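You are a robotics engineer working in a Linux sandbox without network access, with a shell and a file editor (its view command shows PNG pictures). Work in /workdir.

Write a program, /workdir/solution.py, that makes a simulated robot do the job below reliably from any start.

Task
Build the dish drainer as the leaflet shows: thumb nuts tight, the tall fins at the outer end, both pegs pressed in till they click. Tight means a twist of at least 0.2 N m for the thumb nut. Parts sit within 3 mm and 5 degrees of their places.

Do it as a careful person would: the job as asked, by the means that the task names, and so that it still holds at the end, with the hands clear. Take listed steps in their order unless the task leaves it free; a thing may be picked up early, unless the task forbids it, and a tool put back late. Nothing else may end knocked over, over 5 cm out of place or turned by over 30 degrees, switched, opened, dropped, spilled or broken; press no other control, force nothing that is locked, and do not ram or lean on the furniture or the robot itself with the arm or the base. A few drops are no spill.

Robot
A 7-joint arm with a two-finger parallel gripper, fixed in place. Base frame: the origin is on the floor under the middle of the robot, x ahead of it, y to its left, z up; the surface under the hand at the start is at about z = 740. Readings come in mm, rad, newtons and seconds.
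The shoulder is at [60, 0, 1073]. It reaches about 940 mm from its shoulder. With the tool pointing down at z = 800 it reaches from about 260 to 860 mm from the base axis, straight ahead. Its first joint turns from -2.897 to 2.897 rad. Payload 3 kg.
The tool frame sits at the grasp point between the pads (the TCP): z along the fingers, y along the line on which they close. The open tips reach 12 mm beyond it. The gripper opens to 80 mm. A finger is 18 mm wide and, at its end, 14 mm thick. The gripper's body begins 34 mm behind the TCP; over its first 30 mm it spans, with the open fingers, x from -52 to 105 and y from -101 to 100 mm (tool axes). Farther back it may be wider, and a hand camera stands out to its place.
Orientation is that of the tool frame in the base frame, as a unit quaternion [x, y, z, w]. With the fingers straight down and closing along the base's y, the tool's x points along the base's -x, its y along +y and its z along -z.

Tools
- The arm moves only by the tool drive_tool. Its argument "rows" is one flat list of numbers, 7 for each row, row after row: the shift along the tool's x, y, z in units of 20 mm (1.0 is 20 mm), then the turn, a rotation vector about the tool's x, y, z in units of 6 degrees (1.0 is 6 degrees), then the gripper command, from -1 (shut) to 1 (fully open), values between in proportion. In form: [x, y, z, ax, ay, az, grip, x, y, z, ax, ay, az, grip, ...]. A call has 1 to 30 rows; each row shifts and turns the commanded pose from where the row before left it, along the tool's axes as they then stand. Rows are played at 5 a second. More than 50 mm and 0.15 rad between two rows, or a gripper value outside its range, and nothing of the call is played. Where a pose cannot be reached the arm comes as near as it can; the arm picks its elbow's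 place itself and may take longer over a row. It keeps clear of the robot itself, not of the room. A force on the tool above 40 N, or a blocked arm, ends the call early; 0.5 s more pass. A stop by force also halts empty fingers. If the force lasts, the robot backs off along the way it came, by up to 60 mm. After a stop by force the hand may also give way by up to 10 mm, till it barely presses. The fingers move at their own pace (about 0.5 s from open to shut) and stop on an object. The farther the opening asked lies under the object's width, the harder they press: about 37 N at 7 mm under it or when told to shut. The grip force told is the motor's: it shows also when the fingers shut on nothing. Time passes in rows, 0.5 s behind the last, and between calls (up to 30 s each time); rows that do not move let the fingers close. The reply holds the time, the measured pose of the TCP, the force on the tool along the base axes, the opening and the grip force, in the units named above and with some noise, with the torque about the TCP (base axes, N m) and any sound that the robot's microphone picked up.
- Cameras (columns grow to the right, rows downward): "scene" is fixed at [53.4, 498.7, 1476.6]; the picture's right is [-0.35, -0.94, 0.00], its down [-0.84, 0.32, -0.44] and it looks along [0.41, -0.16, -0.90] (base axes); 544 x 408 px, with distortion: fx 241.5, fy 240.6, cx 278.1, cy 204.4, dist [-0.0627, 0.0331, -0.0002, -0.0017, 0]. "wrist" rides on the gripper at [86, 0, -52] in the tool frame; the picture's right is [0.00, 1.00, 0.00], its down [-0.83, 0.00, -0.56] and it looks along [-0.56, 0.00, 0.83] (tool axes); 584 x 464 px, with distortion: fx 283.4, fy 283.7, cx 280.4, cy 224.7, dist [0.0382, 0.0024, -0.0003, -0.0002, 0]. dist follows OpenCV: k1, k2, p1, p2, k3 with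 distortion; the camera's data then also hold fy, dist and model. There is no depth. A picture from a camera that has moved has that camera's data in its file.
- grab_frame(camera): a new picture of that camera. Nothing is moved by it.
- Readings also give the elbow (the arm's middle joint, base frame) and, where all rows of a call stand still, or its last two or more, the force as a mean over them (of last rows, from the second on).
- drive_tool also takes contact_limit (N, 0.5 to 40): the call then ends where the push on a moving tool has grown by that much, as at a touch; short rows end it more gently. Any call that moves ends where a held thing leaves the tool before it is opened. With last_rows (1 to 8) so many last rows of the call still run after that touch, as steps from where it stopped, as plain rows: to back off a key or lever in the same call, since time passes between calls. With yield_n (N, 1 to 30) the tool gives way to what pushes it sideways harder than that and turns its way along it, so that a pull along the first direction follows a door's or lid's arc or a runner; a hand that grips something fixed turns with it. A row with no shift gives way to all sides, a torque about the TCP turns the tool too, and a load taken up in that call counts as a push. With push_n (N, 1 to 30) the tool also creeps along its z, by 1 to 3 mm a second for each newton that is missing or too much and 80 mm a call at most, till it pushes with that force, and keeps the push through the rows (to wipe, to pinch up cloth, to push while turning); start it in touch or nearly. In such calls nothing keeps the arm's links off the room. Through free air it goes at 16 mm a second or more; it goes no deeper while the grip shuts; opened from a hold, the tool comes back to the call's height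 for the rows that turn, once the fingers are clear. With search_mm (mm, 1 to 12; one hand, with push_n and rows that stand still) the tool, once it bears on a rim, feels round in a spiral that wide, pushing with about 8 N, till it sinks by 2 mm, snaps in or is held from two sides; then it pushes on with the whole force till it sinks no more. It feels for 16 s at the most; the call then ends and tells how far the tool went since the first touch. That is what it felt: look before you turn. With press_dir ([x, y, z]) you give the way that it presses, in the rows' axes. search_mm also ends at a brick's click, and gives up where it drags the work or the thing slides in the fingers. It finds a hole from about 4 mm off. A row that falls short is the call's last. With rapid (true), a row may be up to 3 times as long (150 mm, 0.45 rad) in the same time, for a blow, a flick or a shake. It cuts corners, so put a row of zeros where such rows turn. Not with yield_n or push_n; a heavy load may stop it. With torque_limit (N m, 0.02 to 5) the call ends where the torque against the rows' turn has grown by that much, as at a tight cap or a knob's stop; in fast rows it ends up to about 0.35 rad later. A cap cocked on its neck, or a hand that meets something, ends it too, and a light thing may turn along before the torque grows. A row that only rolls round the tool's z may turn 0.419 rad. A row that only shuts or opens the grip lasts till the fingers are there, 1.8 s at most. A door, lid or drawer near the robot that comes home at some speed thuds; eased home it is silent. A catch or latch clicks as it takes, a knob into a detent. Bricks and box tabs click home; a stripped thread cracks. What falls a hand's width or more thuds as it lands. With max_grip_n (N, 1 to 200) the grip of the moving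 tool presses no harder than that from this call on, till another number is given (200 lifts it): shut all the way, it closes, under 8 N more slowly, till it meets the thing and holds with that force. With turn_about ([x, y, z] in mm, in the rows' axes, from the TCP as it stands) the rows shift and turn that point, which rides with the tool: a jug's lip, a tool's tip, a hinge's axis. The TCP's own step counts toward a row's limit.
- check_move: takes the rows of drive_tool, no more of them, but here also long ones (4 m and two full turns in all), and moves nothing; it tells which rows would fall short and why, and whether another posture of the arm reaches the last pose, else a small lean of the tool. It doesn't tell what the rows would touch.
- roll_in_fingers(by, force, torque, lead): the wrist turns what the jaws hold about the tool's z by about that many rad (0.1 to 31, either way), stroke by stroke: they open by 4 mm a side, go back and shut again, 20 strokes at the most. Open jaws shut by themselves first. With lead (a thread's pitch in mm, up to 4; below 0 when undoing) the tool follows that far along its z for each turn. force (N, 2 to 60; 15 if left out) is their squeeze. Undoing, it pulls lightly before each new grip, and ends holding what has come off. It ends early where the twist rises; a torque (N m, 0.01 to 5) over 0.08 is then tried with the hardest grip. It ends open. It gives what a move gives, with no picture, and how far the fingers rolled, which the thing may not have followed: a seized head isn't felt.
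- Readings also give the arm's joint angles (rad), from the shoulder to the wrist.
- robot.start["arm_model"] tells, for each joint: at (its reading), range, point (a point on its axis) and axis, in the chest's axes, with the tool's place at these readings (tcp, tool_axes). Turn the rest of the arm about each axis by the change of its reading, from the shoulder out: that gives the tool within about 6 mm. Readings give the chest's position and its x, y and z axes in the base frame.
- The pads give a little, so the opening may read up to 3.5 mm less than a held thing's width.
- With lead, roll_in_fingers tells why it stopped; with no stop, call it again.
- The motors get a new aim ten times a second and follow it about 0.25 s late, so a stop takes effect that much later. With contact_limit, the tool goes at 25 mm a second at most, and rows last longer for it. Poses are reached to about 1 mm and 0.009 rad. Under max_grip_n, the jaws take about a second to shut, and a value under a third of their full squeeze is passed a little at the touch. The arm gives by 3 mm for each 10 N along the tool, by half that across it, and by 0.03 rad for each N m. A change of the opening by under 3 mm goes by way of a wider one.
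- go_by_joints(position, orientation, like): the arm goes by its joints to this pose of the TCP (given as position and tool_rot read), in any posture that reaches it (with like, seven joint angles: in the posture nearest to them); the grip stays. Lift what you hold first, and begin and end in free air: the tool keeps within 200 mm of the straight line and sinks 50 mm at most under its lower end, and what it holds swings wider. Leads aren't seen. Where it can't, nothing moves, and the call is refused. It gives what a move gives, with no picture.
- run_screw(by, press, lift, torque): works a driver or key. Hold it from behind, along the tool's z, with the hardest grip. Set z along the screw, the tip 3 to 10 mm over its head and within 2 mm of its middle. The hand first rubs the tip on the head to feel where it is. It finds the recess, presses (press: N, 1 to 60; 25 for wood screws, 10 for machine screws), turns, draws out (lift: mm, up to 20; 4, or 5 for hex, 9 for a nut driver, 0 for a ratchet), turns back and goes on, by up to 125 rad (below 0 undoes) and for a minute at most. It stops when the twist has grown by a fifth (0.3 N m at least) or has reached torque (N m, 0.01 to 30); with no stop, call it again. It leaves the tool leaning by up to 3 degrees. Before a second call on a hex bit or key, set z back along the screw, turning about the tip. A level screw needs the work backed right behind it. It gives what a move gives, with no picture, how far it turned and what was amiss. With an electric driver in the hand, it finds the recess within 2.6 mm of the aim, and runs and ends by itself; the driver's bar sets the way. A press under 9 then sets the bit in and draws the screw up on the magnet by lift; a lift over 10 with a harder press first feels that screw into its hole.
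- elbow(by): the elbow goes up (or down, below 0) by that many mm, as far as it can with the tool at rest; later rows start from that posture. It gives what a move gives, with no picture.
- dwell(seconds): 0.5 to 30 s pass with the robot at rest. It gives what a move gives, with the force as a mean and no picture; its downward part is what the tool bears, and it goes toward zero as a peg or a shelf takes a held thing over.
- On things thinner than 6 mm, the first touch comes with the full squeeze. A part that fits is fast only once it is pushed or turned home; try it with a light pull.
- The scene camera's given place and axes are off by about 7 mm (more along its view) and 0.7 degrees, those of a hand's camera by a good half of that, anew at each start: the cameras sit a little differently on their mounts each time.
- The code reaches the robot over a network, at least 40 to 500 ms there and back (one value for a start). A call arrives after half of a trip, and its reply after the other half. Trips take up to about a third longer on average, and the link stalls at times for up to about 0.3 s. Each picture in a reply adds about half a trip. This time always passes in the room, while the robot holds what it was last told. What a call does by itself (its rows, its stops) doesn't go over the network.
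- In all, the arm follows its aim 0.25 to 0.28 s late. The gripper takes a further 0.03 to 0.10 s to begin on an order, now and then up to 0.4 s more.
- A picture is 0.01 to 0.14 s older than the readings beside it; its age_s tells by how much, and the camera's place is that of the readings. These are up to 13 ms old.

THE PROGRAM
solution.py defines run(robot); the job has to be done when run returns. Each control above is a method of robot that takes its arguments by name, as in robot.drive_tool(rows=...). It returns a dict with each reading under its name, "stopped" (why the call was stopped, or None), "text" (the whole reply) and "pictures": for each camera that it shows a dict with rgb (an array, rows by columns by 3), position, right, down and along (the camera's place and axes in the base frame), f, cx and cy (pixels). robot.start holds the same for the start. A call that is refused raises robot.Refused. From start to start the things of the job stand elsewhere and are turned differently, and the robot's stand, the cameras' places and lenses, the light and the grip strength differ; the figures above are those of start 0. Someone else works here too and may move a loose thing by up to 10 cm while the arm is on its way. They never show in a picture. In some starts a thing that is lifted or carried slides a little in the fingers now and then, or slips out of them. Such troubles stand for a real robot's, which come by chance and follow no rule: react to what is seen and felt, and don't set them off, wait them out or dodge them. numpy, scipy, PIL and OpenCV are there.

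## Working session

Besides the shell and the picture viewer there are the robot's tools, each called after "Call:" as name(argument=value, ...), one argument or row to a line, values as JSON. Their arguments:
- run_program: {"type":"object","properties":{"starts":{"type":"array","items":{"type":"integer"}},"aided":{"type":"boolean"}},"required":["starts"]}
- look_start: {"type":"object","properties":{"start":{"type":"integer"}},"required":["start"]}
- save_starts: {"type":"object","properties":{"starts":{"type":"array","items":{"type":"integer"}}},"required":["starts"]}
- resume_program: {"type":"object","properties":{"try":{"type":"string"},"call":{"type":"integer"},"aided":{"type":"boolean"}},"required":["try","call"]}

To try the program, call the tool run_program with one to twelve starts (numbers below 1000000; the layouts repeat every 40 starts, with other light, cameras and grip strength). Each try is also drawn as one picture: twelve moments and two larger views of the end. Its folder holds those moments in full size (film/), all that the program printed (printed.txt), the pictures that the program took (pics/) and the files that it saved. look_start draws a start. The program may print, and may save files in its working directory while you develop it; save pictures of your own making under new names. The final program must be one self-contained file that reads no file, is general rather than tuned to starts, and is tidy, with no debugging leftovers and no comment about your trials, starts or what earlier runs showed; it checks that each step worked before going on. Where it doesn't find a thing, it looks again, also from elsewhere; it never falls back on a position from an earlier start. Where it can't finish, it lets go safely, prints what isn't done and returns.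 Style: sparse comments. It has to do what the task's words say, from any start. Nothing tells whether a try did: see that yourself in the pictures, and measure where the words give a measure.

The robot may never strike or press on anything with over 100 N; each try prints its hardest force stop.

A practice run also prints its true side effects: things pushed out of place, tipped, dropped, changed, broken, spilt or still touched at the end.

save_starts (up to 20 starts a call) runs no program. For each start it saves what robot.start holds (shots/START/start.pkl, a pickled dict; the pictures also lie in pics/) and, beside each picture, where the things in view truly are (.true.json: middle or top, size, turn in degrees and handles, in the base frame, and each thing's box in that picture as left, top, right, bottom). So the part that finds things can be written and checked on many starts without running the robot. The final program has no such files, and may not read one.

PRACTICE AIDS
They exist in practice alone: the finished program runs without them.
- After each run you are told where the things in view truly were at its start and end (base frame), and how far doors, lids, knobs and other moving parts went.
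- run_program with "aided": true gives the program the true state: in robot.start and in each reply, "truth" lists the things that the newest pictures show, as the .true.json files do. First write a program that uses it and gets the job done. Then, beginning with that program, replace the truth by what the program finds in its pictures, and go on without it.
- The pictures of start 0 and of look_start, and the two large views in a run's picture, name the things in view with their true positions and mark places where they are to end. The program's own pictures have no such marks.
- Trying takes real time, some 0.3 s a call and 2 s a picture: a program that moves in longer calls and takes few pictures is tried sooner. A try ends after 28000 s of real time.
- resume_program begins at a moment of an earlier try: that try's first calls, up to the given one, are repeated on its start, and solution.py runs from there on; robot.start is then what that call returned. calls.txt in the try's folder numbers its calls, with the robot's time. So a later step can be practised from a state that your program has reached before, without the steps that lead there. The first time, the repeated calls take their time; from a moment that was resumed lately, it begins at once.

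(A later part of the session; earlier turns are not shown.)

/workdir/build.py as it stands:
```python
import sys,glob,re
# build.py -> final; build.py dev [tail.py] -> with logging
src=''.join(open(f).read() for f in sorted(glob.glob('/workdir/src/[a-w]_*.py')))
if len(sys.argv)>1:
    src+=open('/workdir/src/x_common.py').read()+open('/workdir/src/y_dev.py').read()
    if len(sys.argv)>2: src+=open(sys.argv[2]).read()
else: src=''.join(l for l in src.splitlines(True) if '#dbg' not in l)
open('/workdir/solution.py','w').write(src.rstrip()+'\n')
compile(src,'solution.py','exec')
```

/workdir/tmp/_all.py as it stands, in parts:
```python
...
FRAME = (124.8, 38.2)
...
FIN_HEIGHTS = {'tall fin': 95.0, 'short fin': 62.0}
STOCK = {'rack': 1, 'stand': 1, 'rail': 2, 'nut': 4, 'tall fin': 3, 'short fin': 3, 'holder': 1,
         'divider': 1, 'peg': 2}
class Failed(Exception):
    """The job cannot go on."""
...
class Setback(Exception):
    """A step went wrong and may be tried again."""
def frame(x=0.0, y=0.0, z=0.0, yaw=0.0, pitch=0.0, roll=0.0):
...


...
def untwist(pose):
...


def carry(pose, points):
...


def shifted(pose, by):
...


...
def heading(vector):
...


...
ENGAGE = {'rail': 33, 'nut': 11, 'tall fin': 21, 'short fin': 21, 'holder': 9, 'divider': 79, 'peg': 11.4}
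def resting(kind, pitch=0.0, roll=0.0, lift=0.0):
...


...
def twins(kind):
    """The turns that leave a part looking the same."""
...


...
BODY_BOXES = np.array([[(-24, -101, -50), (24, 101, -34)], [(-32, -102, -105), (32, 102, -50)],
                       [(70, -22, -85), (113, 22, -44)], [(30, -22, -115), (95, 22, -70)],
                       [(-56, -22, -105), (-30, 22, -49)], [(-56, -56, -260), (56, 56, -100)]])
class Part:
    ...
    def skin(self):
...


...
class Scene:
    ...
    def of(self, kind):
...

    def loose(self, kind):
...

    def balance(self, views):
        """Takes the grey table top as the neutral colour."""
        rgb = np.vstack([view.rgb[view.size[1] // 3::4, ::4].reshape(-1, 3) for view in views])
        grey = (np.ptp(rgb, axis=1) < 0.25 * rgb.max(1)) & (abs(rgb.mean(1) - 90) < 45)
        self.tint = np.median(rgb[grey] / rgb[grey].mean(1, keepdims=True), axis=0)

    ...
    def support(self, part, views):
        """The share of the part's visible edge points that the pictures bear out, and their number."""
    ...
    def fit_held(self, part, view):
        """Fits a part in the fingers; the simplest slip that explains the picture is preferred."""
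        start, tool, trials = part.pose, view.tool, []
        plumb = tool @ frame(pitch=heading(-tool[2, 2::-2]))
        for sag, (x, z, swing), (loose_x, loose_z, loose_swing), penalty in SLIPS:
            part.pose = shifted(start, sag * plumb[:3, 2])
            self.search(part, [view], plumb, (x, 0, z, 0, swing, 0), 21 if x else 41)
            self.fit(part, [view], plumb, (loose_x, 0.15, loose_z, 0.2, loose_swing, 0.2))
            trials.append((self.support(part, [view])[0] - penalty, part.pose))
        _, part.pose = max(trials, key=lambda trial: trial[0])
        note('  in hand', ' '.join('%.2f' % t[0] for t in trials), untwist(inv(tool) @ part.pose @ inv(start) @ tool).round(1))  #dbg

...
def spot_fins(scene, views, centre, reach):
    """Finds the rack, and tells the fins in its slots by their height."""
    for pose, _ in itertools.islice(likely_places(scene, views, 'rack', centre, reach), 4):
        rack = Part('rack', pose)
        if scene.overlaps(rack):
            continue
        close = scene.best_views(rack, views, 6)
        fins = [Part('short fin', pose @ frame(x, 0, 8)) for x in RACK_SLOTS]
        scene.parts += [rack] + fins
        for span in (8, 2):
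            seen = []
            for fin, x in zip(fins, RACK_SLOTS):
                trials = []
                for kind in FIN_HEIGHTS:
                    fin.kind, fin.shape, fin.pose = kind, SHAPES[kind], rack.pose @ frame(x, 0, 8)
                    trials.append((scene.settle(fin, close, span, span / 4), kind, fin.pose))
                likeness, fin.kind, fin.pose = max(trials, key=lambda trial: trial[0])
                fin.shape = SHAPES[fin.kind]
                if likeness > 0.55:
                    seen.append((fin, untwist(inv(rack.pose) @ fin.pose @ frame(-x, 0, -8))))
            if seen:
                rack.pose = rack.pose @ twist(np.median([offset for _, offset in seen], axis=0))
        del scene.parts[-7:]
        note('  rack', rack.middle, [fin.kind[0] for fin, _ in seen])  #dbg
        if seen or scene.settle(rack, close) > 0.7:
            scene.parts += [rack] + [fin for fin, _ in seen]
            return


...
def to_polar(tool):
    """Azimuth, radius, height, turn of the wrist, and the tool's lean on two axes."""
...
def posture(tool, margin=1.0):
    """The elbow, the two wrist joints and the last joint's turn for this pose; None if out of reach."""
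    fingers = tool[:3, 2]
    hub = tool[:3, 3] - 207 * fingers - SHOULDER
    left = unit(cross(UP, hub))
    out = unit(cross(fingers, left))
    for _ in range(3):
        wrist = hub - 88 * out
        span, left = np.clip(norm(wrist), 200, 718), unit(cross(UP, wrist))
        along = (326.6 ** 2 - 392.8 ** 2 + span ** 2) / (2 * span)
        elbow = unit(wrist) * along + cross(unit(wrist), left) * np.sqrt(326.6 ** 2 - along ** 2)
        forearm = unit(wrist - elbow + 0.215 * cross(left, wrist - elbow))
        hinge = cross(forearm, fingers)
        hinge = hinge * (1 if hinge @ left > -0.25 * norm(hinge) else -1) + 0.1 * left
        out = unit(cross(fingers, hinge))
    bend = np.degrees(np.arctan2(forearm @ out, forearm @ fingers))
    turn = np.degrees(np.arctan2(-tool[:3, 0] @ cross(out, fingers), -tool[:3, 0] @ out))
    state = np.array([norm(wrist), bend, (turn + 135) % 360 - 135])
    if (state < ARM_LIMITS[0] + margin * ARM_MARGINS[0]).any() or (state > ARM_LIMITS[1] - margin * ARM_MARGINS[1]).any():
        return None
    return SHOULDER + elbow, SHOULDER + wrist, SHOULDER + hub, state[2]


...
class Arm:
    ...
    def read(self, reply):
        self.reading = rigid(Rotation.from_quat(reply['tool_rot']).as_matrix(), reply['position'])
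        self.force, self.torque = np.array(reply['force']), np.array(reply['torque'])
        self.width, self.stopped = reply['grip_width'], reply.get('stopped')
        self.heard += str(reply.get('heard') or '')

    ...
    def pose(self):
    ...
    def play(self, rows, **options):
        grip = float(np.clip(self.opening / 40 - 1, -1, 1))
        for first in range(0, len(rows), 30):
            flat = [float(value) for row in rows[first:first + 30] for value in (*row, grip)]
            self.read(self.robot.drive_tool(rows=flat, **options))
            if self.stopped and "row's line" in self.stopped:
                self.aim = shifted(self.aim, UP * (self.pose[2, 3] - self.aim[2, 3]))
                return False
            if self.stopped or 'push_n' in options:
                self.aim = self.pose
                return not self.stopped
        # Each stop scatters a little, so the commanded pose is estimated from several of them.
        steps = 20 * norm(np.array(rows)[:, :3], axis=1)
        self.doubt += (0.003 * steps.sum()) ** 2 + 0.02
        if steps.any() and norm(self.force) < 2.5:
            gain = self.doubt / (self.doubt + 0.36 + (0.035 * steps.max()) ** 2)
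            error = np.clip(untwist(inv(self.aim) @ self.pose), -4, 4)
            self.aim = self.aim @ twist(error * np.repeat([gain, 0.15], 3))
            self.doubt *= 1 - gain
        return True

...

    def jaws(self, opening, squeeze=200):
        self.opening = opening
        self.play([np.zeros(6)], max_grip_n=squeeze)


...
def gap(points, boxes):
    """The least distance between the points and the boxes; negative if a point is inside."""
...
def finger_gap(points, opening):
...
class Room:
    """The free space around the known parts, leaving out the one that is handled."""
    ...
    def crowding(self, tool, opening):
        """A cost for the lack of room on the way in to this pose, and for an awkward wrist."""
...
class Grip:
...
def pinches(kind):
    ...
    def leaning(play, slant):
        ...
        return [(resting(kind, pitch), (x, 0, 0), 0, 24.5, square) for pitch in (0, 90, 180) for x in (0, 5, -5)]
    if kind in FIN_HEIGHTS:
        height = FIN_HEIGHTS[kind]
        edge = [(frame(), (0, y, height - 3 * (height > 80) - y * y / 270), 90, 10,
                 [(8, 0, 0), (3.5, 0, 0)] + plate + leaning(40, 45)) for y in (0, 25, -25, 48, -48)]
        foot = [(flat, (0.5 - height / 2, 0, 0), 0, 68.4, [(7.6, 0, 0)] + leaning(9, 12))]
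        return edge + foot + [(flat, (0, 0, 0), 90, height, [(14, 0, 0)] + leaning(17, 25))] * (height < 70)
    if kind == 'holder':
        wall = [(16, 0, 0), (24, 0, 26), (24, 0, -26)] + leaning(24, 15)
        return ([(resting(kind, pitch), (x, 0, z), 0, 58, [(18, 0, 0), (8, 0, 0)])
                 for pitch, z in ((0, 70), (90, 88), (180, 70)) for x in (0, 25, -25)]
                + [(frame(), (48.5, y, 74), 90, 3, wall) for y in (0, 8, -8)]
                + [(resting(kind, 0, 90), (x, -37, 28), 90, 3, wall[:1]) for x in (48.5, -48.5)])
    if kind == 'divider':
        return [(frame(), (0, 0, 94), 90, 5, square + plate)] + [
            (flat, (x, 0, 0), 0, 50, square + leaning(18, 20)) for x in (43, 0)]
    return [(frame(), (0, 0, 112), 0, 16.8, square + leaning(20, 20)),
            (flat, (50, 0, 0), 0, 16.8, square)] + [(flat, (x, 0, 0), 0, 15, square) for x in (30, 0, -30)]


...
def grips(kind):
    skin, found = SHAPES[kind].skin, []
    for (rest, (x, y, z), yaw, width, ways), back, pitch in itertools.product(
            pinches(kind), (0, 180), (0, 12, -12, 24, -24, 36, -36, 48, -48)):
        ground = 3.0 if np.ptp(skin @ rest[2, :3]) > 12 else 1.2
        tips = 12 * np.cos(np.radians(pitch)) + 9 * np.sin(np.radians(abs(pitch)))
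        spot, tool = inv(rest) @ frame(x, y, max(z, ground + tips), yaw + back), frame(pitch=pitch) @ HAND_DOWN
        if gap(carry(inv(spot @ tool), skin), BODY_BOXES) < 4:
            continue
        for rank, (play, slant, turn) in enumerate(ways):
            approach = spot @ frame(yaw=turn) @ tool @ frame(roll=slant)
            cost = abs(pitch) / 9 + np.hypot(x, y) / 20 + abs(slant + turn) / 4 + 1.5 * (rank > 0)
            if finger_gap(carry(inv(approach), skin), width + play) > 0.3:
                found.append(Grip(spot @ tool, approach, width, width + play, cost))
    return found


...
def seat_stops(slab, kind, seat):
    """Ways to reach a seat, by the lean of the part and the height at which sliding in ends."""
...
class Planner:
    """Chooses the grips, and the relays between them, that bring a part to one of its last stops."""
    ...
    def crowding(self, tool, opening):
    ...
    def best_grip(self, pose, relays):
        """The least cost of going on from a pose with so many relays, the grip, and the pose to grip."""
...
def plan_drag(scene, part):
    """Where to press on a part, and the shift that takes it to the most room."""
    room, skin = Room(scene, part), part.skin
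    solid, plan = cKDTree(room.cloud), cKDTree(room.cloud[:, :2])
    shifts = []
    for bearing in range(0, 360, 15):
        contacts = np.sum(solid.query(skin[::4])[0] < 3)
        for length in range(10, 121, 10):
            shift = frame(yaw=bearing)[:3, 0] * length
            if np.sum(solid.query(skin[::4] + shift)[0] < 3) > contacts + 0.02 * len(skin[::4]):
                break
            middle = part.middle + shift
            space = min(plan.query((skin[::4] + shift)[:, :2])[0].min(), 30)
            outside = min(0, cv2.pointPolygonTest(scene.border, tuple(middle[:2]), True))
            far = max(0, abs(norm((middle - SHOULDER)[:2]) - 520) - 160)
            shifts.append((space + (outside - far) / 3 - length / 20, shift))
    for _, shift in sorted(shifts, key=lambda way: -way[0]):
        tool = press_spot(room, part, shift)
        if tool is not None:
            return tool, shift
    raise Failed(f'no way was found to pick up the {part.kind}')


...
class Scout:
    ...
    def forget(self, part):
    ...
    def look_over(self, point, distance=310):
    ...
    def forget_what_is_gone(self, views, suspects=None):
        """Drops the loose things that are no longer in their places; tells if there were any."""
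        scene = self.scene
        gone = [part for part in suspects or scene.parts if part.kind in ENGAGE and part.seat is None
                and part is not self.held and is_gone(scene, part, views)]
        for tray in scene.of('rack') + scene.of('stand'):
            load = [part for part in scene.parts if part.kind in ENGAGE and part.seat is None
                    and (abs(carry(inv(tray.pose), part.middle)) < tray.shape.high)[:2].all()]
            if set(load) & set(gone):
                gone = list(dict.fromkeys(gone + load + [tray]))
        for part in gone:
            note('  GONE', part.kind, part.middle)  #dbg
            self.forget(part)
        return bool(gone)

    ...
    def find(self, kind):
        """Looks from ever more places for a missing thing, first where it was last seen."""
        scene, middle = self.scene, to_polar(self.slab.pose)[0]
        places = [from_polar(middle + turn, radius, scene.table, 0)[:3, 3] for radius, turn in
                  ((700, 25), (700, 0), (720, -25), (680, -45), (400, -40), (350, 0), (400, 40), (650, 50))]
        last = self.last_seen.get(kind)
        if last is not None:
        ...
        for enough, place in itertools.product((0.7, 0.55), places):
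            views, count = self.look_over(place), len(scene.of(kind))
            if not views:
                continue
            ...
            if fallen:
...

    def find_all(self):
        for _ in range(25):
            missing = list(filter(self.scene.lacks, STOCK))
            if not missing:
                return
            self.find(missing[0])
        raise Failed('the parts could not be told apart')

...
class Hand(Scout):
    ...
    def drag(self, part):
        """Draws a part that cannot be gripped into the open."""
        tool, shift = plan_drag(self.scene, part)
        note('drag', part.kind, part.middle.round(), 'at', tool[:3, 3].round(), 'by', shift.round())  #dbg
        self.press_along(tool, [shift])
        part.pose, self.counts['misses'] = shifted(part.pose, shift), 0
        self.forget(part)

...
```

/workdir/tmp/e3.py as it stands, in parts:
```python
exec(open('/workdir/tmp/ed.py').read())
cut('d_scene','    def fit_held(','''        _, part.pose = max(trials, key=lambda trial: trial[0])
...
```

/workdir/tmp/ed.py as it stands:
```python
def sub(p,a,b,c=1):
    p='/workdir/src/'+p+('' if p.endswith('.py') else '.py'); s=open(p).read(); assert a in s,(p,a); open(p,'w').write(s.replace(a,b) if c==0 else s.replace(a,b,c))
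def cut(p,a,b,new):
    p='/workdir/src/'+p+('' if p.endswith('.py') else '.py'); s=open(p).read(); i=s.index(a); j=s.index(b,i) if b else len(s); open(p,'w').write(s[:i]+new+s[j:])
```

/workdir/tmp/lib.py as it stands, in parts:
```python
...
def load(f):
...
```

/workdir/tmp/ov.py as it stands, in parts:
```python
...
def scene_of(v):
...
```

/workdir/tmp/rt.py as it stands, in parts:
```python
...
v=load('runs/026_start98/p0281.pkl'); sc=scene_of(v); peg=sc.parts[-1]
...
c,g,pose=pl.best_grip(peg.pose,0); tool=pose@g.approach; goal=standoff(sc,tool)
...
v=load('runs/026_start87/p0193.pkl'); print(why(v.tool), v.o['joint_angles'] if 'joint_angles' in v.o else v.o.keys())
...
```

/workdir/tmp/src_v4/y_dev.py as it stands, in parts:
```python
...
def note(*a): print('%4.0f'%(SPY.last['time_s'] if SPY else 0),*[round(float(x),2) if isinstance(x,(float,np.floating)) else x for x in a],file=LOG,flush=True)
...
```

```bash
cd /workdir; cp -r src tmp/src_v5; cat > tmp/e.py <<'E'
exec(open('/workdir/tmp/ed.py').read())
sub('g_plan',"""        if gap(carry(inv(spot @ tool), skin), BODY_BOXES) < 4:
            continue
""","")
sub('g_plan',"""            if finger_gap(carry(inv(approach), skin), width + play) > 0.3:
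""","""            body = min(gap(carry(inv(pose), skin), BODY_BOXES) for pose in (spot @ tool, approach))
            if body > 4 and finger_gap(carry(inv(approach), skin), width + play) > 0.3:
""")
sub('g_plan',"""        return ([(resting(kind, pitch), (x, 0, z), 0, 58, [(18, 0, 0), (8, 0, 0)])
                 for pitch, z in ((0, 70), (90, 88), (180, 70)) for x in (0, 25, -25)]
                + [(frame(), (48.5, y, 74), 90, 3, wall) for y in (0, 8, -8)]
""","""        return ([(resting(kind, pitch), (x, 0, z), 0, 58, [(18, 0, 0), (8, 0, 0)] + leaning(21, 10))
                 for pitch, z in ((0, 70), (90, 88), (180, 70)) for x in (0, 25, -25)]
                + [(frame(), (48.5, y, z), 90, 3, wall) for y, z in ((0, 74), (8, 77), (-8, 77))]
                + [(frame(), (x, 27.5, 76), 0, 3, wall) for x in (27, -27)]
""")
E
python3 tmp/e.py; python3 tmp/q.py | head -70
cat > tmp/hold.py <<'E'
import os; os.environ['QUIET']='1'
__name__='x'; exec(open('/workdir/tmp/ov.py').read())
import re
seen={}
for d in sorted(glob.glob('/workdir/runs/02[1-8]*'),reverse=True):
    s=int(d.split('start')[1])%40
    if s in seen or not os.path.exists(d+'/log.txt'): continue
    L=open(d+'/log.txt').read().split('pick holder')
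    if len(L)<2 or 'DROPPED' in L[0]: continue
    f=re.findall(r'\[(p\d+)\]',L[1])
    if f and os.path.exists(d+'/'+f[0]+'.pkl'): seen[s]=d+'/'+f[0]+'.pkl'
for s,f in sorted(seen.items()):
    sc=scene_of(load(f)); 
    if not sc.loose('holder'): continue
    h=sc.of('holder')[0]; sc.border=cv2.convexHull(np.float32(np.vstack([part.skin[:, :2] for part in sc.parts])))
    P=Planner(sc,h,seat_stops(sc.of('slab')[0],'holder',frame(*FRAME))); c,g,pose=P.best_grip(h.pose,0)
    n=sum(P.crowding(h.pose@tw@x.approach,x.opening)<np.inf for x in P.grips for tw in twins('holder'))
    print(s,to_polar(h.pose)[:2].round(),n,'%.1f'%c,g and (g.width,g.opening,g.pose[:3,3].round(),to_polar(pose@g.approach)[3:].round()),flush=True)
E
OMP_NUM_THREADS=1 python3 tmp/hold.py
```

```text
[('cutlery holder', [872.0, 169.0, 781.0], -132.0)] [871.41 167.6  781.04] 48.455372218070345
rail 908 0
nut 324 0
tall fin 759 0
short fin 848 0
holder 686 0
divider 276 0
peg 196 0
3 [27. 28. 76.] 8.5 2.1 own gap 22.3 [ 33.  -6. -18.] 0.7
3 [-27.  28.  76.] 8.5 2.3 own gap 22.3 [ 38. -19.   0.] 0.7
3 [27. 28. 76.] 11.3 1.2 own gap 22.3 [  8.   2. -12.] 0.7
0 [ 19. 759.] 408 0.4 (58, 76, array([ 0.,  0., 70.]), array([-70.,   0.,  -0.]))
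1 [ 14. 767.] 236 2.1 (58, 76, array([25.,  0., 70.]), array([-68.,  -0.,   0.]))
2 [ 11. 745.] 439 0.4 (58, 76, array([ 0.,  0., 70.]), array([94.,  0., -0.]))
3 [-32. 746.] 333 0.2 (58, 76, array([ 0.,  0., 70.]), array([22.,  0., -0.]))
4 [ 17. 776.] 314 0.2 (58, 76, array([ 0.,  0., 70.]), array([36., -0., -0.]))
5 [  9. 752.] 244 0.4 (58, 76, array([ 0.,  0., 70.]), array([-28.,  -0.,  -0.]))
6 [ 15. 677.] 240 1.5 (58, 76, array([25.,  0., 70.]), array([54.,  0., -0.]))
7 [ 20. 732.] 180 0.5 (58, 76, array([ 0.,  0., 70.]), array([173.,  -0.,  -0.]))
8 [ 14. 901.] 4 9.4 (3, 19, array([48.,  8., 77.]), array([  6.,   4., -36.]))
9 [ 17. 869.] 62 7.2 (3, 19, array([48.,  0., 74.]), array([-35., -14., -20.]))
10 [ 10. 774.] 173 1.2 (58, 76, array([ 0.,  0., 70.]), array([-58.,  -0.,  -0.]))
11 [-15. 751.] 158 2.2 (3, 19, array([-27.,  28.,  76.]), array([-19.,   0.,  -0.]))
18 [ 14. 753.] 405 0.2 (58, 76, array([ 0.,  0., 70.]), array([55.,  0., -0.]))
23 [ 20. 739.] 151 2.2 (3, 19, array([27., 28., 76.]), array([ 5., -0., -0.]))
25 [ 18. 740.] 458 0.4 (58, 76, array([ 0.,  0., 70.]), array([-52.,  -0.,   0.]))
26 [ 18. 782.] 263 0.3 (58, 76, array([ 0.,  0., 70.]), array([-4., -0.,  0.]))
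27 [ -3. 698.] 442 0.2 (58, 76, array([ 0.,  0., 70.]), array([49., -0.,  0.]))
28 [ 15. 810.] 232 2.3 (3, 19, array([-27.,  28.,  76.]), array([-65.,  -0.,  -0.]))
29 [ 13. 739.] 409 0.4 (58, 76, array([ 0.,  0., 70.]), array([-45.,  -0.,   0.]))
30 [ 20. 863.] 4 15.1 (3, 27, array([48., -8., 77.]), array([ -0.,  -0., -24.]))
31 [-23. 704.] 450 0.3 (58, 76, array([ 0.,  0., 70.]), array([-24.,   0.,  -0.]))
32 [-30. 676.] 289 2.2 (58, 76, array([ 0.,  0., 70.]), array([77., -0., -0.]))
33 [ 23. 833.] 147 2.3 (3, 19, array([27., 28., 76.]), array([-57.,  -0.,  -0.]))
34 [ 15. 716.] 385 0.4 (58, 76, array([ 0.,  0., 70.]), array([-51.,   0.,  -0.]))
35 [-23. 728.] 487 0.3 (58, 76, array([ 0.,  0., 70.]), array([-45.,  -0.,   0.]))
36 [ 13. 807.] 159 2.3 (3, 19, array([27., 28., 76.]), array([106.,   0.,  -0.]))
37 [ 12. 820.] 7 6.4 (3, 19, array([27., 28., 76.]), array([38.,  7., -9.]))
38 [ 30. 464.] 580 0.4 (58, 76, array([ 0.,  0., 70.]), array([88., -0.,  0.]))
39 [-23. 793.] 299 0.3 (58, 76, array([ 0.,  0., 70.]), array([-14.,   0.,  -0.]))
```

```bash
cd /workdir; cat > tmp/hold2.py <<'E'
import os; os.environ['QUIET']='1'
__name__='x'; exec(open('/workdir/tmp/ov.py').read())
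import re
seen={}
for d in sorted(glob.glob('/workdir/runs/02[1-8]*'),reverse=True):
    s=int(d.split('start')[1])%40
    if s in seen or not os.path.exists(d+'/log.txt'): continue
    L=open(d+'/log.txt').read().split('pick holder')
    if len(L)<2 or 'DROPPED' in L[0]: continue
    f=re.findall(r'\[(p\d+)\]',L[1])
    if f and os.path.exists(d+'/'+f[0]+'.pkl'): seen[s]=d+'/'+f[0]+'.pkl'
for s in map(int,sys.argv[1:]):
    sc=scene_of(load(seen[s])); 
    h=sc.of('holder')[0]; sc.border=cv2.convexHull(np.float32(np.vstack([part.skin[:, :2] for part in sc.parts])))
    p0=h.pose; out=[]
    others=cKDTree(np.vstack([p.skin for p in sc.parts if p is not h]))
    for yaw in range(0,180,15):
        h.pose=p0@frame(yaw=yaw)
        if others.query(h.skin)[0].min()<8: out.append('x'); continue
        P=Planner(sc,h,seat_stops(sc.of('slab')[0],'holder',frame(*FRAME))); c,g,pose=P.best_grip(h.pose,0)
        n=sum(P.crowding(h.pose@tw@x.approach,x.opening)<np.inf for x in P.grips for tw in twins('holder'))
        out.append('%d/%.0f'%(n,c))
    print(s,seen[s],to_polar(p0)[:2].round(),*out,flush=True)
E
OMP_NUM_THREADS=1 python3 tmp/hold2.py 8 9 30 33 37 28 36; ls shots/30 shots/30/pics
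```

```text
8 /workdir/runs/024_start88/p0690.pkl [ 14. 901.] 4/9 12/9 19/9 38/9 49/8 26/8 17/8 37/8 31/10 24/10 11/10 2/10
9 /workdir/runs/024_start89/p0650.pkl [ 17. 869.] 62/7 43/7 42/7 21/8 26/8 42/7 55/7 77/5 76/6 80/6 89/4 77/6
30 /workdir/runs/027_start110/p0724.pkl [ 20. 863.] 4/15 4/18 9/10 21/8 10/10 3/14 1/17 0/inf 5/14 13/9 27/7 25/9
33 /workdir/runs/027_start113/p0677.pkl [ 23. 833.] 147/2 165/2 189/2 150/3 115/3 89/2 92/2 110/2 139/2 117/5 78/5 109/5
37 /workdir/runs/028_start117/p0767.pkl [ 12. 820.] 7/6 12/9 23/7 63/5 63/8 42/6 49/6 44/7 71/5 33/3 9/10 6/10
28 /workdir/runs/027_start108/p0623.pkl [ 15. 810.] 232/2 257/2 271/2 271/2 270/2 222/1 201/1 204/2 212/2 215/2 204/2 196/2
36 /workdir/runs/028_start116/p0702.pkl [ 13. 807.] 159/2 175/2 169/3 144/3 160/2 165/2 186/2 208/1 218/2 228/2 191/2 144/2
shots/30:
pics
start.pkl

shots/30/pics:
000_scene.json
000_scene.png
000_scene.true.json
000_wrist.json
000_wrist.png
000_wrist.true.json
```

```bash
cd /workdir; python3 - <<'E'
import cv2,numpy as np,glob
ims=[cv2.imread(glob.glob(f'shots/{s}/pics/*scene.png')[0]) for s in (8,9,30,37)]
cv2.imwrite('tmp/o.png',cv2.resize(np.vstack([np.hstack(ims[:2]),np.hstack(ims[2:])]),None,fx=1.4,fy=1.4))
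E
```

```text
(no output)
```

View /workdir/tmp/o.png

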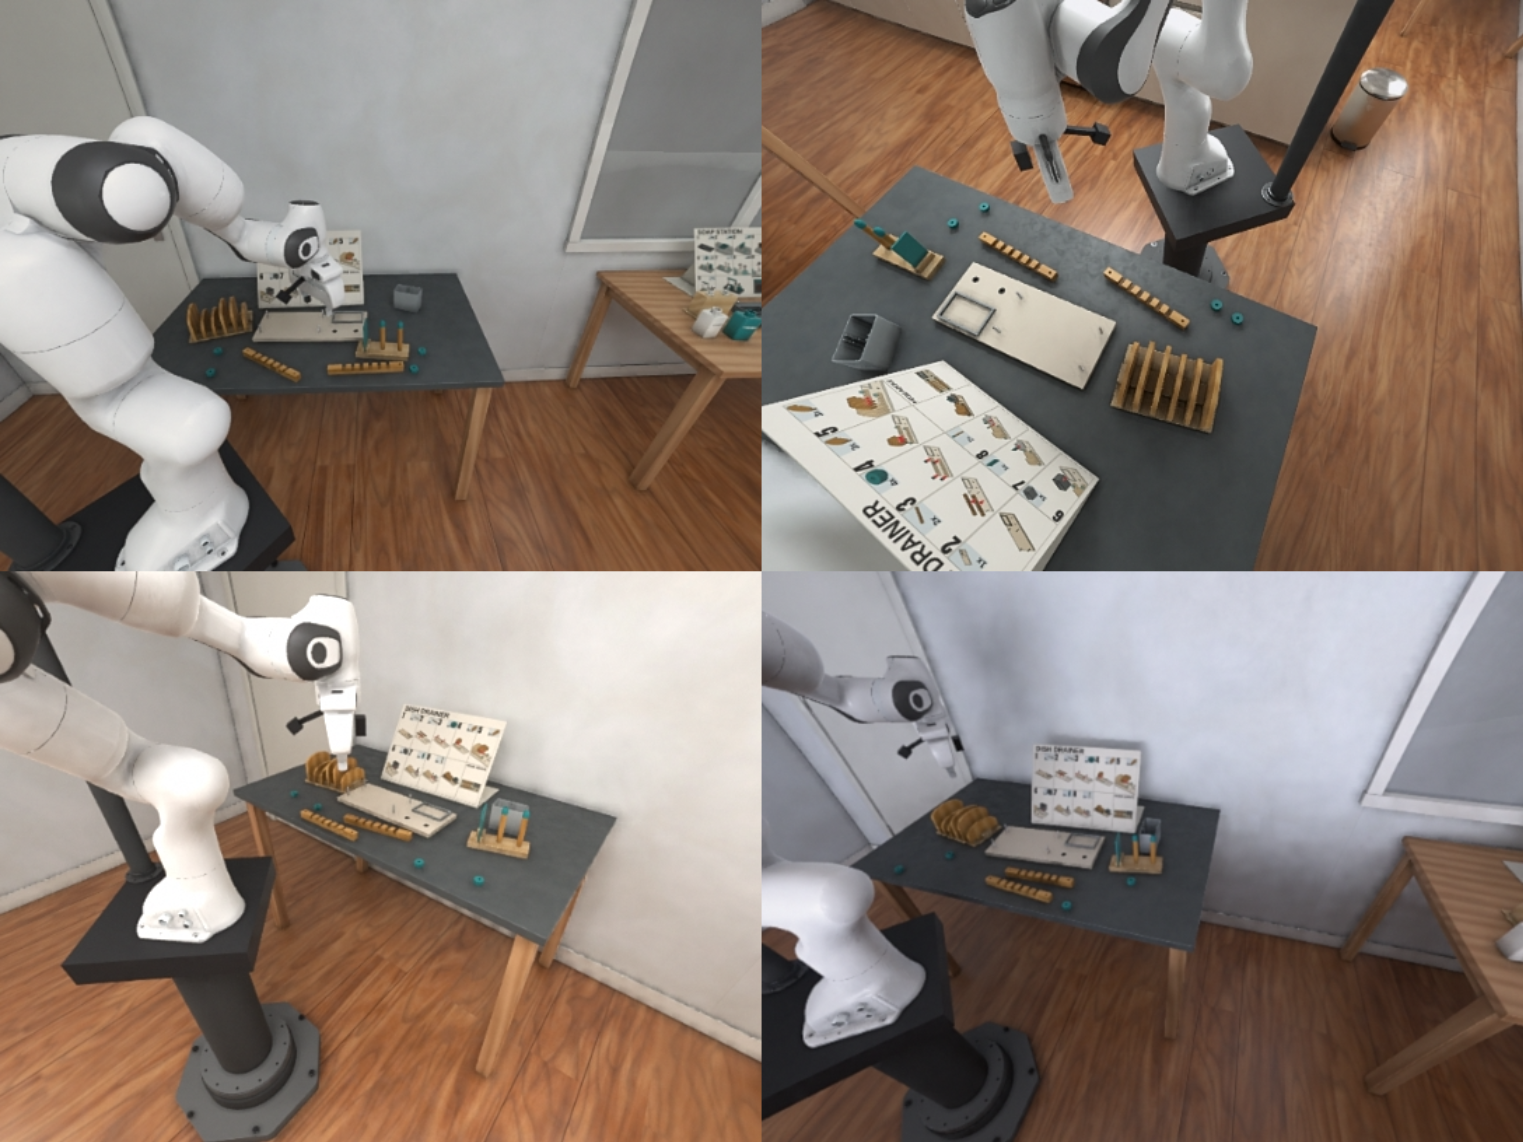

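```bash
cd /workdir; awk '/pick peg/{f=1} f' runs/028_start114/log.txt | grep -v "press " | cut -c1-170 | head -70; grep -A14 "nudge" runs/028_start118/log.txt | cut -c1-170 | head -24
```

```text
1546 pick peg [666.3  16.8 808.6] w 16.8 at [  0.   0. 112.] tool [21.  0. -0.] cost 0
1553   [p0827]
1553   seen 0.97 [ 0.2 -0.3 -0.   0.  -0.   0. ]
1555   [p0829]
1555   seen 0.97 [ 0.2  0.1 -0.  -0.  -0.  -0. ]
1559   width 16.0 [0.6 0.  0.1] [ 0.2  0.1 -0.7  0.1  0.  -0. ] None
1562   to slab [539. 327. 751.] up [0. 0. 1.] tool [24. -0.  0.]
1567   [p0835]
1567   in hand 0.97 0.92 0.87 0.89 0.76 [-0.1  0.  -0.1  0.  -0.1  0. ]
1567   slab [-0.4 -0.   0.1] 0.99 166
1574   down [-0.3 -0.4  1.4] [-0.4 -0.1 -2.7] in row 10: the force on the tool
1574   WARN TEST no press
1578   WARN TEST forget ('peg', 0)
1581   [p0844]
1584   [p0846]
1587   [p0848]
1587   slab [-0.1 -0.1 -0. ] 0.83 219
1587   fallen peg [539. 327. 815.] up [-0.  0. 10.] 0.99 0.91
1599   [p0850]
1602   [p0852]
1605   [p0854]
1605   fallen peg [549. 322. 816.] up [-2.6  0.   9.7] 0.43 0.41
1613   [p0856]
1617   [p0858]
1620   [p0860]
1620   slab [ 0.2  0.2 -0. ] 0.89 209
1620   fallen peg [539. 327. 814.] up [-0.  0. 10.] 0.95 0.64
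1631   [p0862]
1634   [p0864]
1637   [p0866]
1637   fallen peg [539. 327. 814.] up [-0.  0. 10.] 0.96 0.95
1637   WARN there peg
1637   WARN nudge peg [0. 0. 0.] True
1650   touch [-0.3 -0.5  0.1] [-0.1  0.3 -0.5]
1652   HEARD snap
1652   dragged [ 1.7  1.  -6.3] [-0.9 -0.4 20.8] None
1655   [p0873]
1655   slab [ 0.1 -0.   0.1] 0.88 170
1655   sits peg [-0.4  0.1 -0.1 -0.  -0.  -0. ] 0.94
1655 pick peg [644.7  68.3 808.6] w 16.8 at [  0.   0. 112.] tool [16.  0. -0.] cost 0
1658   [p0875]
1658   seen 0.97 [ 0.3  0.1  0.  -0.  -0.   0. ]
1661   [p0877]
1661   seen 0.95 [-0.2 -0.3 -0.  -0.  -0.  -0. ]
1664   width 31.1 [-0.2  0.6  0.4] [ 2.1  0.4  4.8  0.2  0.2 -0. ] None
1667   SETBACK the peg could not be picked up
1671   [p0883]
1674   [p0885]
1677   [p0887]
1677   slab [-0.2  0.1 -0. ] 0.94 159
1677   fallen peg [645.  68. 809.] up [-0.  0. 10.] 0.97 0.79
1687   [p0889]
1690   [p0891]
1693   [p0893]
1693   fallen peg [646.  67. 809.] up [-0.4  0.  10. ] 0.84 0.78
1693 pick peg [646.2  66.8 809.4] w 16.8 at [  0.   0. 112.] tool [21. -2. -1.] cost 0
1698   [p0895]
1698   seen 0.64 [ 0.3  0.   0.  -0.  -0.   0. ]
1700   [p0897]
1700   seen 0.58 [ 0.1  0.1 -0.   0.  -0.  -0. ]
1704   width 16.3 [-0.7  0.2  1.2] [-0.3 -0.  -0.   0.1  0.2 -0.1] None
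1707   lifted True 16.1 [-0.3  0.4  0.7]
1707   to slab [591. 273. 751.] up [0. 0. 1.] tool [16. -0.  0.]
1710   [p0903]
1710   in hand 0.22 0.17 0.10 0.41 0.35 [  0.1   0.1   0.1  -0.1 -18.7  -0. ]
1710   slab [ 0.1 -0.2 -0. ] 0.96 158
1718   down [0.4 0.5 1.7] [ 0.  -0.3  0.5] in row 10: the force on the tool
1738   SETBACK the peg did not click
1738   to stand [666.  17. 746.] up [0. 0. 1.] tool [21. -7. 18.]
1742   [p0926]
1628   WARN nudge peg [0. 0. 0.] True
1642   touch [ 1.3  0.2 -2.7] [0.5 0.1 0. ]
1644   HEARD snap
1644   dragged [ 2.6  1.5 -9.6] [-0.6 -0.1 19.4] None
1647   [p0870]
1647   slab [ 0.1  0.2 -0.2] 0.87 168
1647   sits peg [-0.2 -0.3 -0.2  0.1 -0.1  0. ] 0.98
1647 pick peg [754.6 168.8 809.1] w 16.8 at [  0.   0. 112.] tool [25. -0. -0.] cost 0
1650   travel None [ -2.7  -0.  -11.8]
1652   SETBACK the arm was stopped on its way
1652 pick peg [754.6 168.8 809.1] w 16.8 at [  0.   0. 112.] tool [25. -0. -0.] cost 0
1653   [p0874]
1653   seen 1.00 [-0.4  0.4  0.   0.  -0.   0. ]
1656   [p0876]
1656   seen 0.92 [ 0.3 -0.4 -0.  -0.   0.  -0. ]
--
1717   WARN nudge peg [0. 0. 0.] True
1731   touch [ 1.  -0.6 -2.2] [-1.   0.   0.2]
1734   dragged [ 2.7  0.4 -2.3] [-1.1 -0.4 19.9] None
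1736   [p0920]
1736   slab [-0.2 -0.3 -0. ] 0.81 155
1736   sits peg [-0.1  1.2  0.4 -0.2  0.1  0. ] 0.88
1739   [p0922]
1744   [p0924]
```

```bash
cd /workdir; python3 tmp/ov.py tmp/o.png 3 1.1 runs/028_start114/p0897.pkl runs/028_start114/p0903.pkl runs/028_start114/p0926.pkl; awk '$1>=1738' runs/028_start114/log.txt | grep -v "press " | cut -c1-170 | head -30; grep -h "in hand" runs/02[4-8]*/log.txt | awk '{m=$4; for(i=5;i<=8;i++) if($i+0>m) m=$i; if (m<0.6) print}' | head -30
```

```text
1738   SETBACK the peg did not click
1738   to stand [666.  17. 746.] up [0. 0. 1.] tool [21. -7. 18.]
1742   [p0926]
1742   in hand 0.19 0.26 0.21 0.83 0.48 [-0.1  0.1 -0.2 -0.1 28.1 -0. ]
1742   stand [ 1.3  0.1 -0. ] 0.82 159
1751   down [ 0.3 -0.6  0.2] [ 0.1 -0.2 -0.1] in row 10: the force on the tool
1755 pick peg [666.8  15.5 808.5] w 16.8 at [  0.   0. 112.] tool [21.  0. -0.] cost 0
1757   [p0935]
1757   seen 0.92 [ 0.6  0.7 -0.   0.   0.   0. ]
1759   [p0937]
1759   seen 0.98 [-0.1  0.   0.   0.   0.   0. ]
1764   width 16.1 [-0.2 -0.4 -0.2] [-0.3 -0.  -0.3 -0.1 -0.1 -0. ] None
1767   lifted True 16.1 [ 0.6 -0.4 -0.8]
1767   to slab [590. 272. 751.] up [0. 0. 1.] tool [16.  0. -0.]
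1770   [p0943]
1770   in hand 0.97 0.92 0.87 0.89 0.77 [-0.   0.1 -0.   0.1 -0.1  0. ]
1770   slab [ 0. -0.  0.] 0.90 161
1776   down [ 0.1 -0.2  1.3] [ 0.3 -0.3 -3.1] in row 11: the force on the tool
1786   HEARD snap
1791   WARN TEST forget ('peg', 1)
1794   [p0961]
1797   [p0963]
1800   [p0965]
1800   slab [-0.1  0.  -0.1] 0.72 175
1800   fallen peg [601. 286. 813.] up [-3.7  0.   9.3] 0.41 0.38
1811   [p0967]
1814   [p0969]
1817   [p0971]
1817   fallen peg [591. 273. 809.] up [-0.  0. 10.] 0.92 0.83
1817   WARN there peg
1283   in hand 0.53 [-0.2 -0.  -0.4  0.   0.3  0. ]
1283   in hand 0.55 [10.1 -0.  -2.4  0.   7.9 -0. ]
1013   in hand 0.46 [ 0.1  0.1 -0.2  0.   0.1 -0. ]
1044   in hand 0.43 [ 0.1 -0.2 -0.1  0.1  0.1 -0.3]
1044   in hand 0.29 [-3.2  0.  -0.8  0.   4.3 -0. ]
1104   in hand 0.52 [ 0.3 -0.1 -0.3  0.1  0.2 -0.2]
1104   in hand 0.52 [ 0.3 -0.1 -0.5  0.1  0.3 -0.1]
1225   in hand 0.51 [ 0.1 -0.1  0.2  0.   0.4 -0.2]
1225   in hand 0.44 [-2.3 -0.   0.5  0.   3.3 -0.1]
1287   in hand 0.41 [ 0.1  0.   0.1  0.   0.2 -0. ]
 959   in hand 0.50 [-0.1 -0.1  0.1  0.  -0.9  0. ]
 958   in hand 0.46 [-0.  -0.1  0.   0.  -0.  -0.1]
1085   in hand 0.57 [ 0.1  0.1  0.1 -0.   0.1  0.1]
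 888   in hand 0.53 [ 0.2 -0.2  0.  -0.   0.6 -0.2]
 441   in hand 0.55 [-0.3  0.2 -0.  -0.  -0.3 -0. ]
 441   in hand 0.55 [-0.3  0.2 -0.  -0.  -0.4 -0. ]
 266   in hand 0.55 [ 0.1  0.1  0.1 -0.   0.3  0.1]
 407   in hand 0.58 [ 0.2  0.2  0.3 -0.1  0.4  0.1]
 424   in hand 0.57 [ 0.2  0.3  0.3 -0.   0.2  0. ]
 825   in hand 0.41 [-0.  -0.   0.   0.   0.1  0.1]
 736   in hand 0.45 [ 0.   0.1  0.  -0.1  0.2  0.1]
1112   in hand 0.53 [-0.3 -0.  -0.2 -0.  -0.5 -0. ]
1112   in hand 0.54 [-0.3 -0.  -0.2 -0.  -0.6 -0. ]
 267   in hand 0.36 [ 0.  -0.   0.   0.   0.1 -0.1]
 398   in hand 0.57 [ 0.2 -0.1  0.1  0.   0.4 -0.2]
 616   in hand 0.58 [-0.3  0.2 -0.1  0.  -0.7  0.2]
 616   in hand 0.58 [-0.3  0.2 -0.2  0.  -0.8  0.2]
 246   in hand 0.43 [ 0.   0.1  0.  -0.   0.1  0.2]
 267   in hand 0.55 [-0.2 -0.   0.   0.2 -0.4 -0.1]
 568   in hand 0.59 [0.1 0.  0.  0.  0.2 0. ]
```

View /workdir/tmp/o.png

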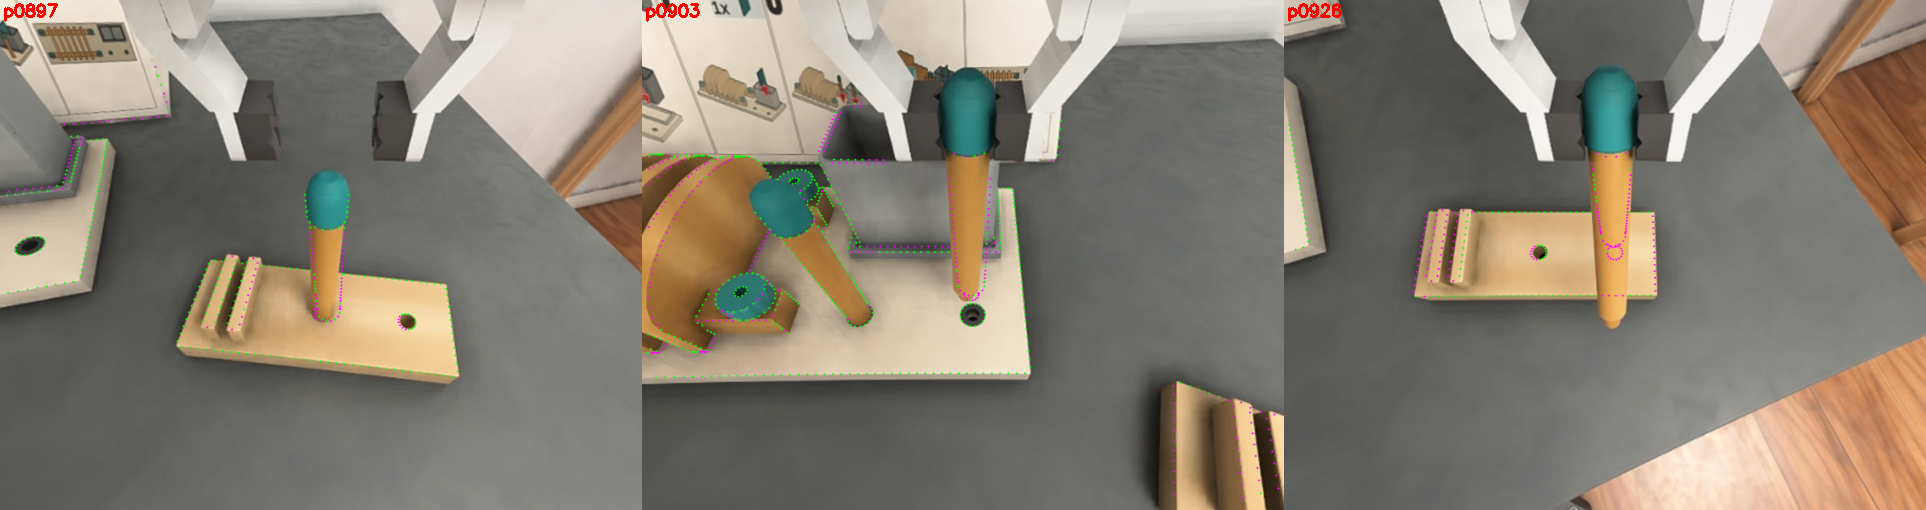

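```bash
cd /workdir; cat > tmp/e.py <<'E'
exec(open('/workdir/tmp/ed.py').read())
sub('d_scene',"""        plumb = tool @ frame(pitch=heading(-tool[2, 2::-2]))
""","""        plumb = tool @ frame(pitch=heading(-tool[2, 2::-2]))
        askew = 1.0 if part.kind == 'peg' else 0.2
""")
sub('d_scene',"(loose_x, 0.15, loose_z, 0.2, loose_swing, 0.2)","(loose_x, 0.15, loose_z, askew, loose_swing, 0.2)")
sub('d_scene',"""    def balance(self""","""    def load_of(self, tray):
        return [part for part in self.parts if part.kind in ENGAGE and part.seat is None
                and (abs(carry(inv(tray.pose), part.middle)) < tray.shape.high)[:2].all()]

    def balance(self""")
sub('h_job',"""            load = [part for part in scene.parts if part.kind in ENGAGE and part.seat is None
                    and (abs(carry(inv(tray.pose), part.middle)) < tray.shape.high)[:2].all()]
""","""            load = scene.load_of(tray)
""")
sub('e_find',"""                likeness, fin.kind, fin.pose = max(trials, key=lambda trial: trial[0])
""","""                # A short fin's outline lies partly on a tall one's, but not the other way round.
                likeness, fin.kind, fin.pose = max(
                    trials, key=lambda trial: trial[0] + 0.1 * (trial[1] == 'tall fin'))
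""")
sub('h_job',"""            views, count = self.look_over(place), len(scene.of(kind))
""","""            self.counts['searches'] += 1
            views = self.look_over(place, (280, 310, 340)[self.counts['searches'] % 3])
            count = len(scene.of(kind))
""")
sub('h_job',"""            self.find(missing[0])
""","""            surplus = any(len(scene.of(kind)) > STOCK[kind] for kind in FIN_HEIGHTS)
            if missing[0] in FIN_HEIGHTS and (surplus or missing[0] not in self.last_seen):
                rack, = scene.of('rack')
                note('  WARN recount')  #dbg
                for part in scene.load_of(rack) + [rack]:
                    self.forget(part)
            else:
                self.find(missing[0])
""")
sub('h_job',"""    def find_all(self):
        for _ in range(25):
            missing = list(filter(self.scene.lacks, STOCK))
""","""    def find_all(self):
        \"\"\"Finds what is missing; the rack is looked at anew if the fins in it do not add up.\"\"\"
        scene = self.scene
        for _ in range(25):
            missing = list(filter(scene.lacks, STOCK))
""")
sub('g_plan',"""    raise Failed(f'no way was found to pick up the {part.kind}')""","""    raise Setback(f'no way was found to pick up the {part.kind}')""")
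sub('h_job',"""        tool, shift = plan_drag(self.scene, part)
""","""        self.counts['misses'] = 0
        tool, shift = plan_drag(self.scene, part)
""")
sub('h_job',"""        part.pose, self.counts['misses'] = shifted(part.pose, shift), 0
""","""        part.pose = shifted(part.pose, shift)
""")
sub('g_plan',"+ leaning(24, 15)\n","+ leaning(24, 15) + leaning(30, 25)\n")
sub('f_arm',"""                self.aim = self.pose
                return not self.stopped""","""                self.aim, self.doubt = self.pose, 12.0
                return not self.stopped""")
sub('f_arm',"np.clip(untwist(inv(self.aim) @ self.pose), -4, 4)","np.clip(untwist(inv(self.aim) @ self.pose), -4 - self.doubt, 4 + self.doubt)")
sub('f_arm',"""        self.width, self.stopped = reply['grip_width'], reply.get('stopped')
""","""        self.width, self.stopped, self.elbow = reply['grip_width'], reply.get('stopped'), reply['elbow']
""")
sub('f_arm',"""    def jaws(self""","""    def raise_elbow(self):
        \"\"\"The elbow drifts sideways in time, which costs reach; this brings it back on top.\"\"\"
        joints = posture(self.pose, -3.0)
        sag = joints[0][2] - self.elbow[2] if joints else 0.0
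        if sag > 25:
            before = self.pose  #dbg
            with contextlib.suppress(self.robot.Refused):
                self.read(self.robot.elbow(by=float(sag)))
            note('  elbow %.0f -> %.0f' % (sag, joints[0][2] - self.elbow[2]), untwist(inv(before) @ self.pose).round(1), self.stopped)  #dbg
            self.doubt += 1

    def jaws(self""")
sub('h_job',"""        for _ in range(3):
            poses = Room(""","""        arm.raise_elbow()
        for _ in range(3):
            poses = Room(""")
E
python3 tmp/e.py; cat > tmp/q.py <<'E'
import os; os.environ['QUIET']='1'
__name__='x'; exec(open('/workdir/tmp/ov.py').read())
import re
for d in sorted(glob.glob('/workdir/runs/028*')):
    L=open(d+'/log.txt').read().splitlines(); peg=False
    for i,l in enumerate(L):
        if ' pick ' in l: peg='peg' in l
        if peg and 'in hand' in l:
            f=re.findall(r'\[(p\d+)\]',L[i-1])[0]; v=load(d+'/'+f+'.pkl'); sc=scene_of(v); p=sc.parts[v.o['held']]; p0=p.pose
            v.carried[p]=p0; sc.fit_held(p,v)
            print(d[-4:],f,l[14:],'| now %.2f'%sc.support(p,[v])[0],untwist(inv(v.tool)@p.pose@inv(p0)@v.tool).round(1),'tip',((p.pose-p0)[:3,3]@v.tool[:3,:3]).round(1))
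E
python3 tmp/q.py
```

```text
t109 p0846  0.95 0.90 0.85 0.87 0.77 [-0.   0.1  0.  -0.2 -0.2 -0. ] | now 0.95 [-0.   0.   0.  -0.2 -0.3 -0. ] tip [-0.5  0.5  0. ]
t109 p0968  0.97 0.92 0.87 0.89 0.80 [-0.   0.1  0.  -0.1 -0.2  0. ] | now 0.97 [-0.   0.1  0.  -0.2 -0.2  0. ] tip [-0.4  0.5  0. ]
t114 p0835  0.97 0.92 0.87 0.89 0.76 [-0.1  0.  -0.1  0.  -0.1  0. ] | now 0.97 [-0.1  0.1 -0.1  0.  -0.1  0. ] tip [-0.3  0.  -0.1]
t114 p0903  0.22 0.17 0.10 0.41 0.35 [  0.1   0.1   0.1  -0.1 -18.7  -0. ] | now 0.97 [ 0.2  0.1  0.2 -1.6  0.2 -0. ] tip [0.5 3.3 0.2]
t114 p0926  0.19 0.26 0.21 0.83 0.48 [-0.1  0.1 -0.2 -0.1 28.1 -0. ] | now 0.91 [-0.1  0.1 -0.2 -0.1 28.1 -0.1] tip [54.2  0.4  4.2]
t114 p0943  0.97 0.92 0.87 0.89 0.77 [-0.   0.1 -0.   0.1 -0.1  0. ] | now 0.97 [-0.   0.1 -0.   0.1 -0.1  0. ] tip [-0.2 -0.2 -0. ]
t115 p0823  0.95 0.90 0.85 0.87 0.78 [-0.1  0.1 -0.1 -0.2 -0.2 -0. ] | now 0.95 [-0.1 -0.  -0.1 -0.3 -0.2  0. ] tip [-0.4  0.5 -0.1]
t115 p0859  0.97 0.90 0.87 0.90 0.77 [-0.   0.1  0.1 -0.3 -0.1  0. ] | now 0.98 [-0.   0.   0.1 -0.5 -0.1 -0. ] tip [-0.3  0.9  0.1]
t116 p0938  0.98 0.93 0.88 0.90 0.77 [-0.   0.1  0.1 -0.  -0.1 -0. ] | now 0.98 [-0.   0.   0.1 -0.  -0.1 -0. ] tip [-0.3  0.1  0.1]
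t116 p1007  0.97 0.95 0.90 0.86 0.80 [ 0.1  0.1  0.2 -0.1  0.1  0. ] | now 0.95 [ 0.1  0.   0.2 -0.2  0.1  0. ] tip [0.3 0.4 0.2]
t118 p0844  1.00 0.95 0.90 0.92 0.81 [ 0.  -0.   0.1  0.1 -0.   0. ] | now 1.00 [ 0.   0.   0.1  0.2 -0.  -0. ] tip [-0.1 -0.4  0.1]
t118 p0882  0.95 0.90 0.85 0.87 0.80 [-0.2 -0.  -0.2  0.1 -0.   0. ] | now 0.95 [-0.3  0.  -0.2  0.2  0.   0. ] tip [-0.2 -0.3 -0.2]
t119 p0763  0.92 0.87 0.82 0.84 0.79 [-0.  -0.   0.1  0.1 -0.1 -0. ] | now 0.92 [-0.   0.   0.1  0.2 -0.1  0. ] tip [-0.3 -0.3  0.1]
t119 p0819  0.97 0.92 0.87 0.89 0.74 [ 0.2  0.1  0.3 -0.2 -0.1 -0. ] | now 0.97 [ 0.2  0.   0.3 -0.3 -0.1  0. ] tip [0.  0.7 0.3]
t120 p1009  0.98 0.93 0.88 0.90 0.81 [ 0.   0.   0.1  0.  -0.2  0. ] | now 0.98 [ 0.   0.   0.1  0.  -0.2  0. ] tip [-0.3 -0.   0.1]
t120 p1066  0.89 0.93 0.84 0.82 0.78 [ 0.5  0.1  0.4 -0.1 -0.6 -0. ] | now 0.98 [ 0.5  0.   0.4 -0.2 -0.6 -0. ] tip [-0.6  0.4  0.4]
t121 p1062  0.95 0.90 0.85 0.87 0.66 [ 0.1 -0.1  0.1  0.3 -0.1  0. ] | now 0.97 [ 0.  -0.   0.1  0.5 -0.1  0. ] tip [-0.1 -1.1  0.1]
t121 p1136  0.91 0.90 0.87 0.83 0.74 [-0.  -0.1  0.   0.   0.   0. ] | now 0.91 [-0. -0.  0.  0.  0.  0.] tip [ 0.  -0.1  0. ]
t122 p0819  0.95 0.90 0.85 0.87 0.77 [ 0.   0.   0.1  0.  -0.1  0. ] | now 0.95 [ 0.   0.   0.1  0.  -0.1  0. ] tip [-0.3  0.   0.1]
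t122 p0855  1.00 0.95 0.90 0.92 0.77 [ 0.1  0.   0.2 -0.  -0.1 -0. ] | now 1.00 [ 0.1  0.   0.2 -0.1 -0.1 -0. ] tip [-0.   0.1  0.2]
t123 p0830  0.93 0.88 0.83 0.85 0.65 [ 0.1  0.1  0.1 -0.2 -0.1  0. ] | now 0.93 [ 0.1 -0.   0.2 -0.3 -0.1  0. ] tip [-0.1  0.6  0.2]
t123 p0890  0.98 0.95 0.88 0.90 0.77 [-0.   0.   0.1 -0.2 -0.2  0. ] | now 1.00 [-0.  -0.   0.1 -0.4 -0.2  0. ] tip [-0.3  0.7  0.1]
```

```bash
cd /workdir; python3 build.py dev
```

```text
(no output)
```

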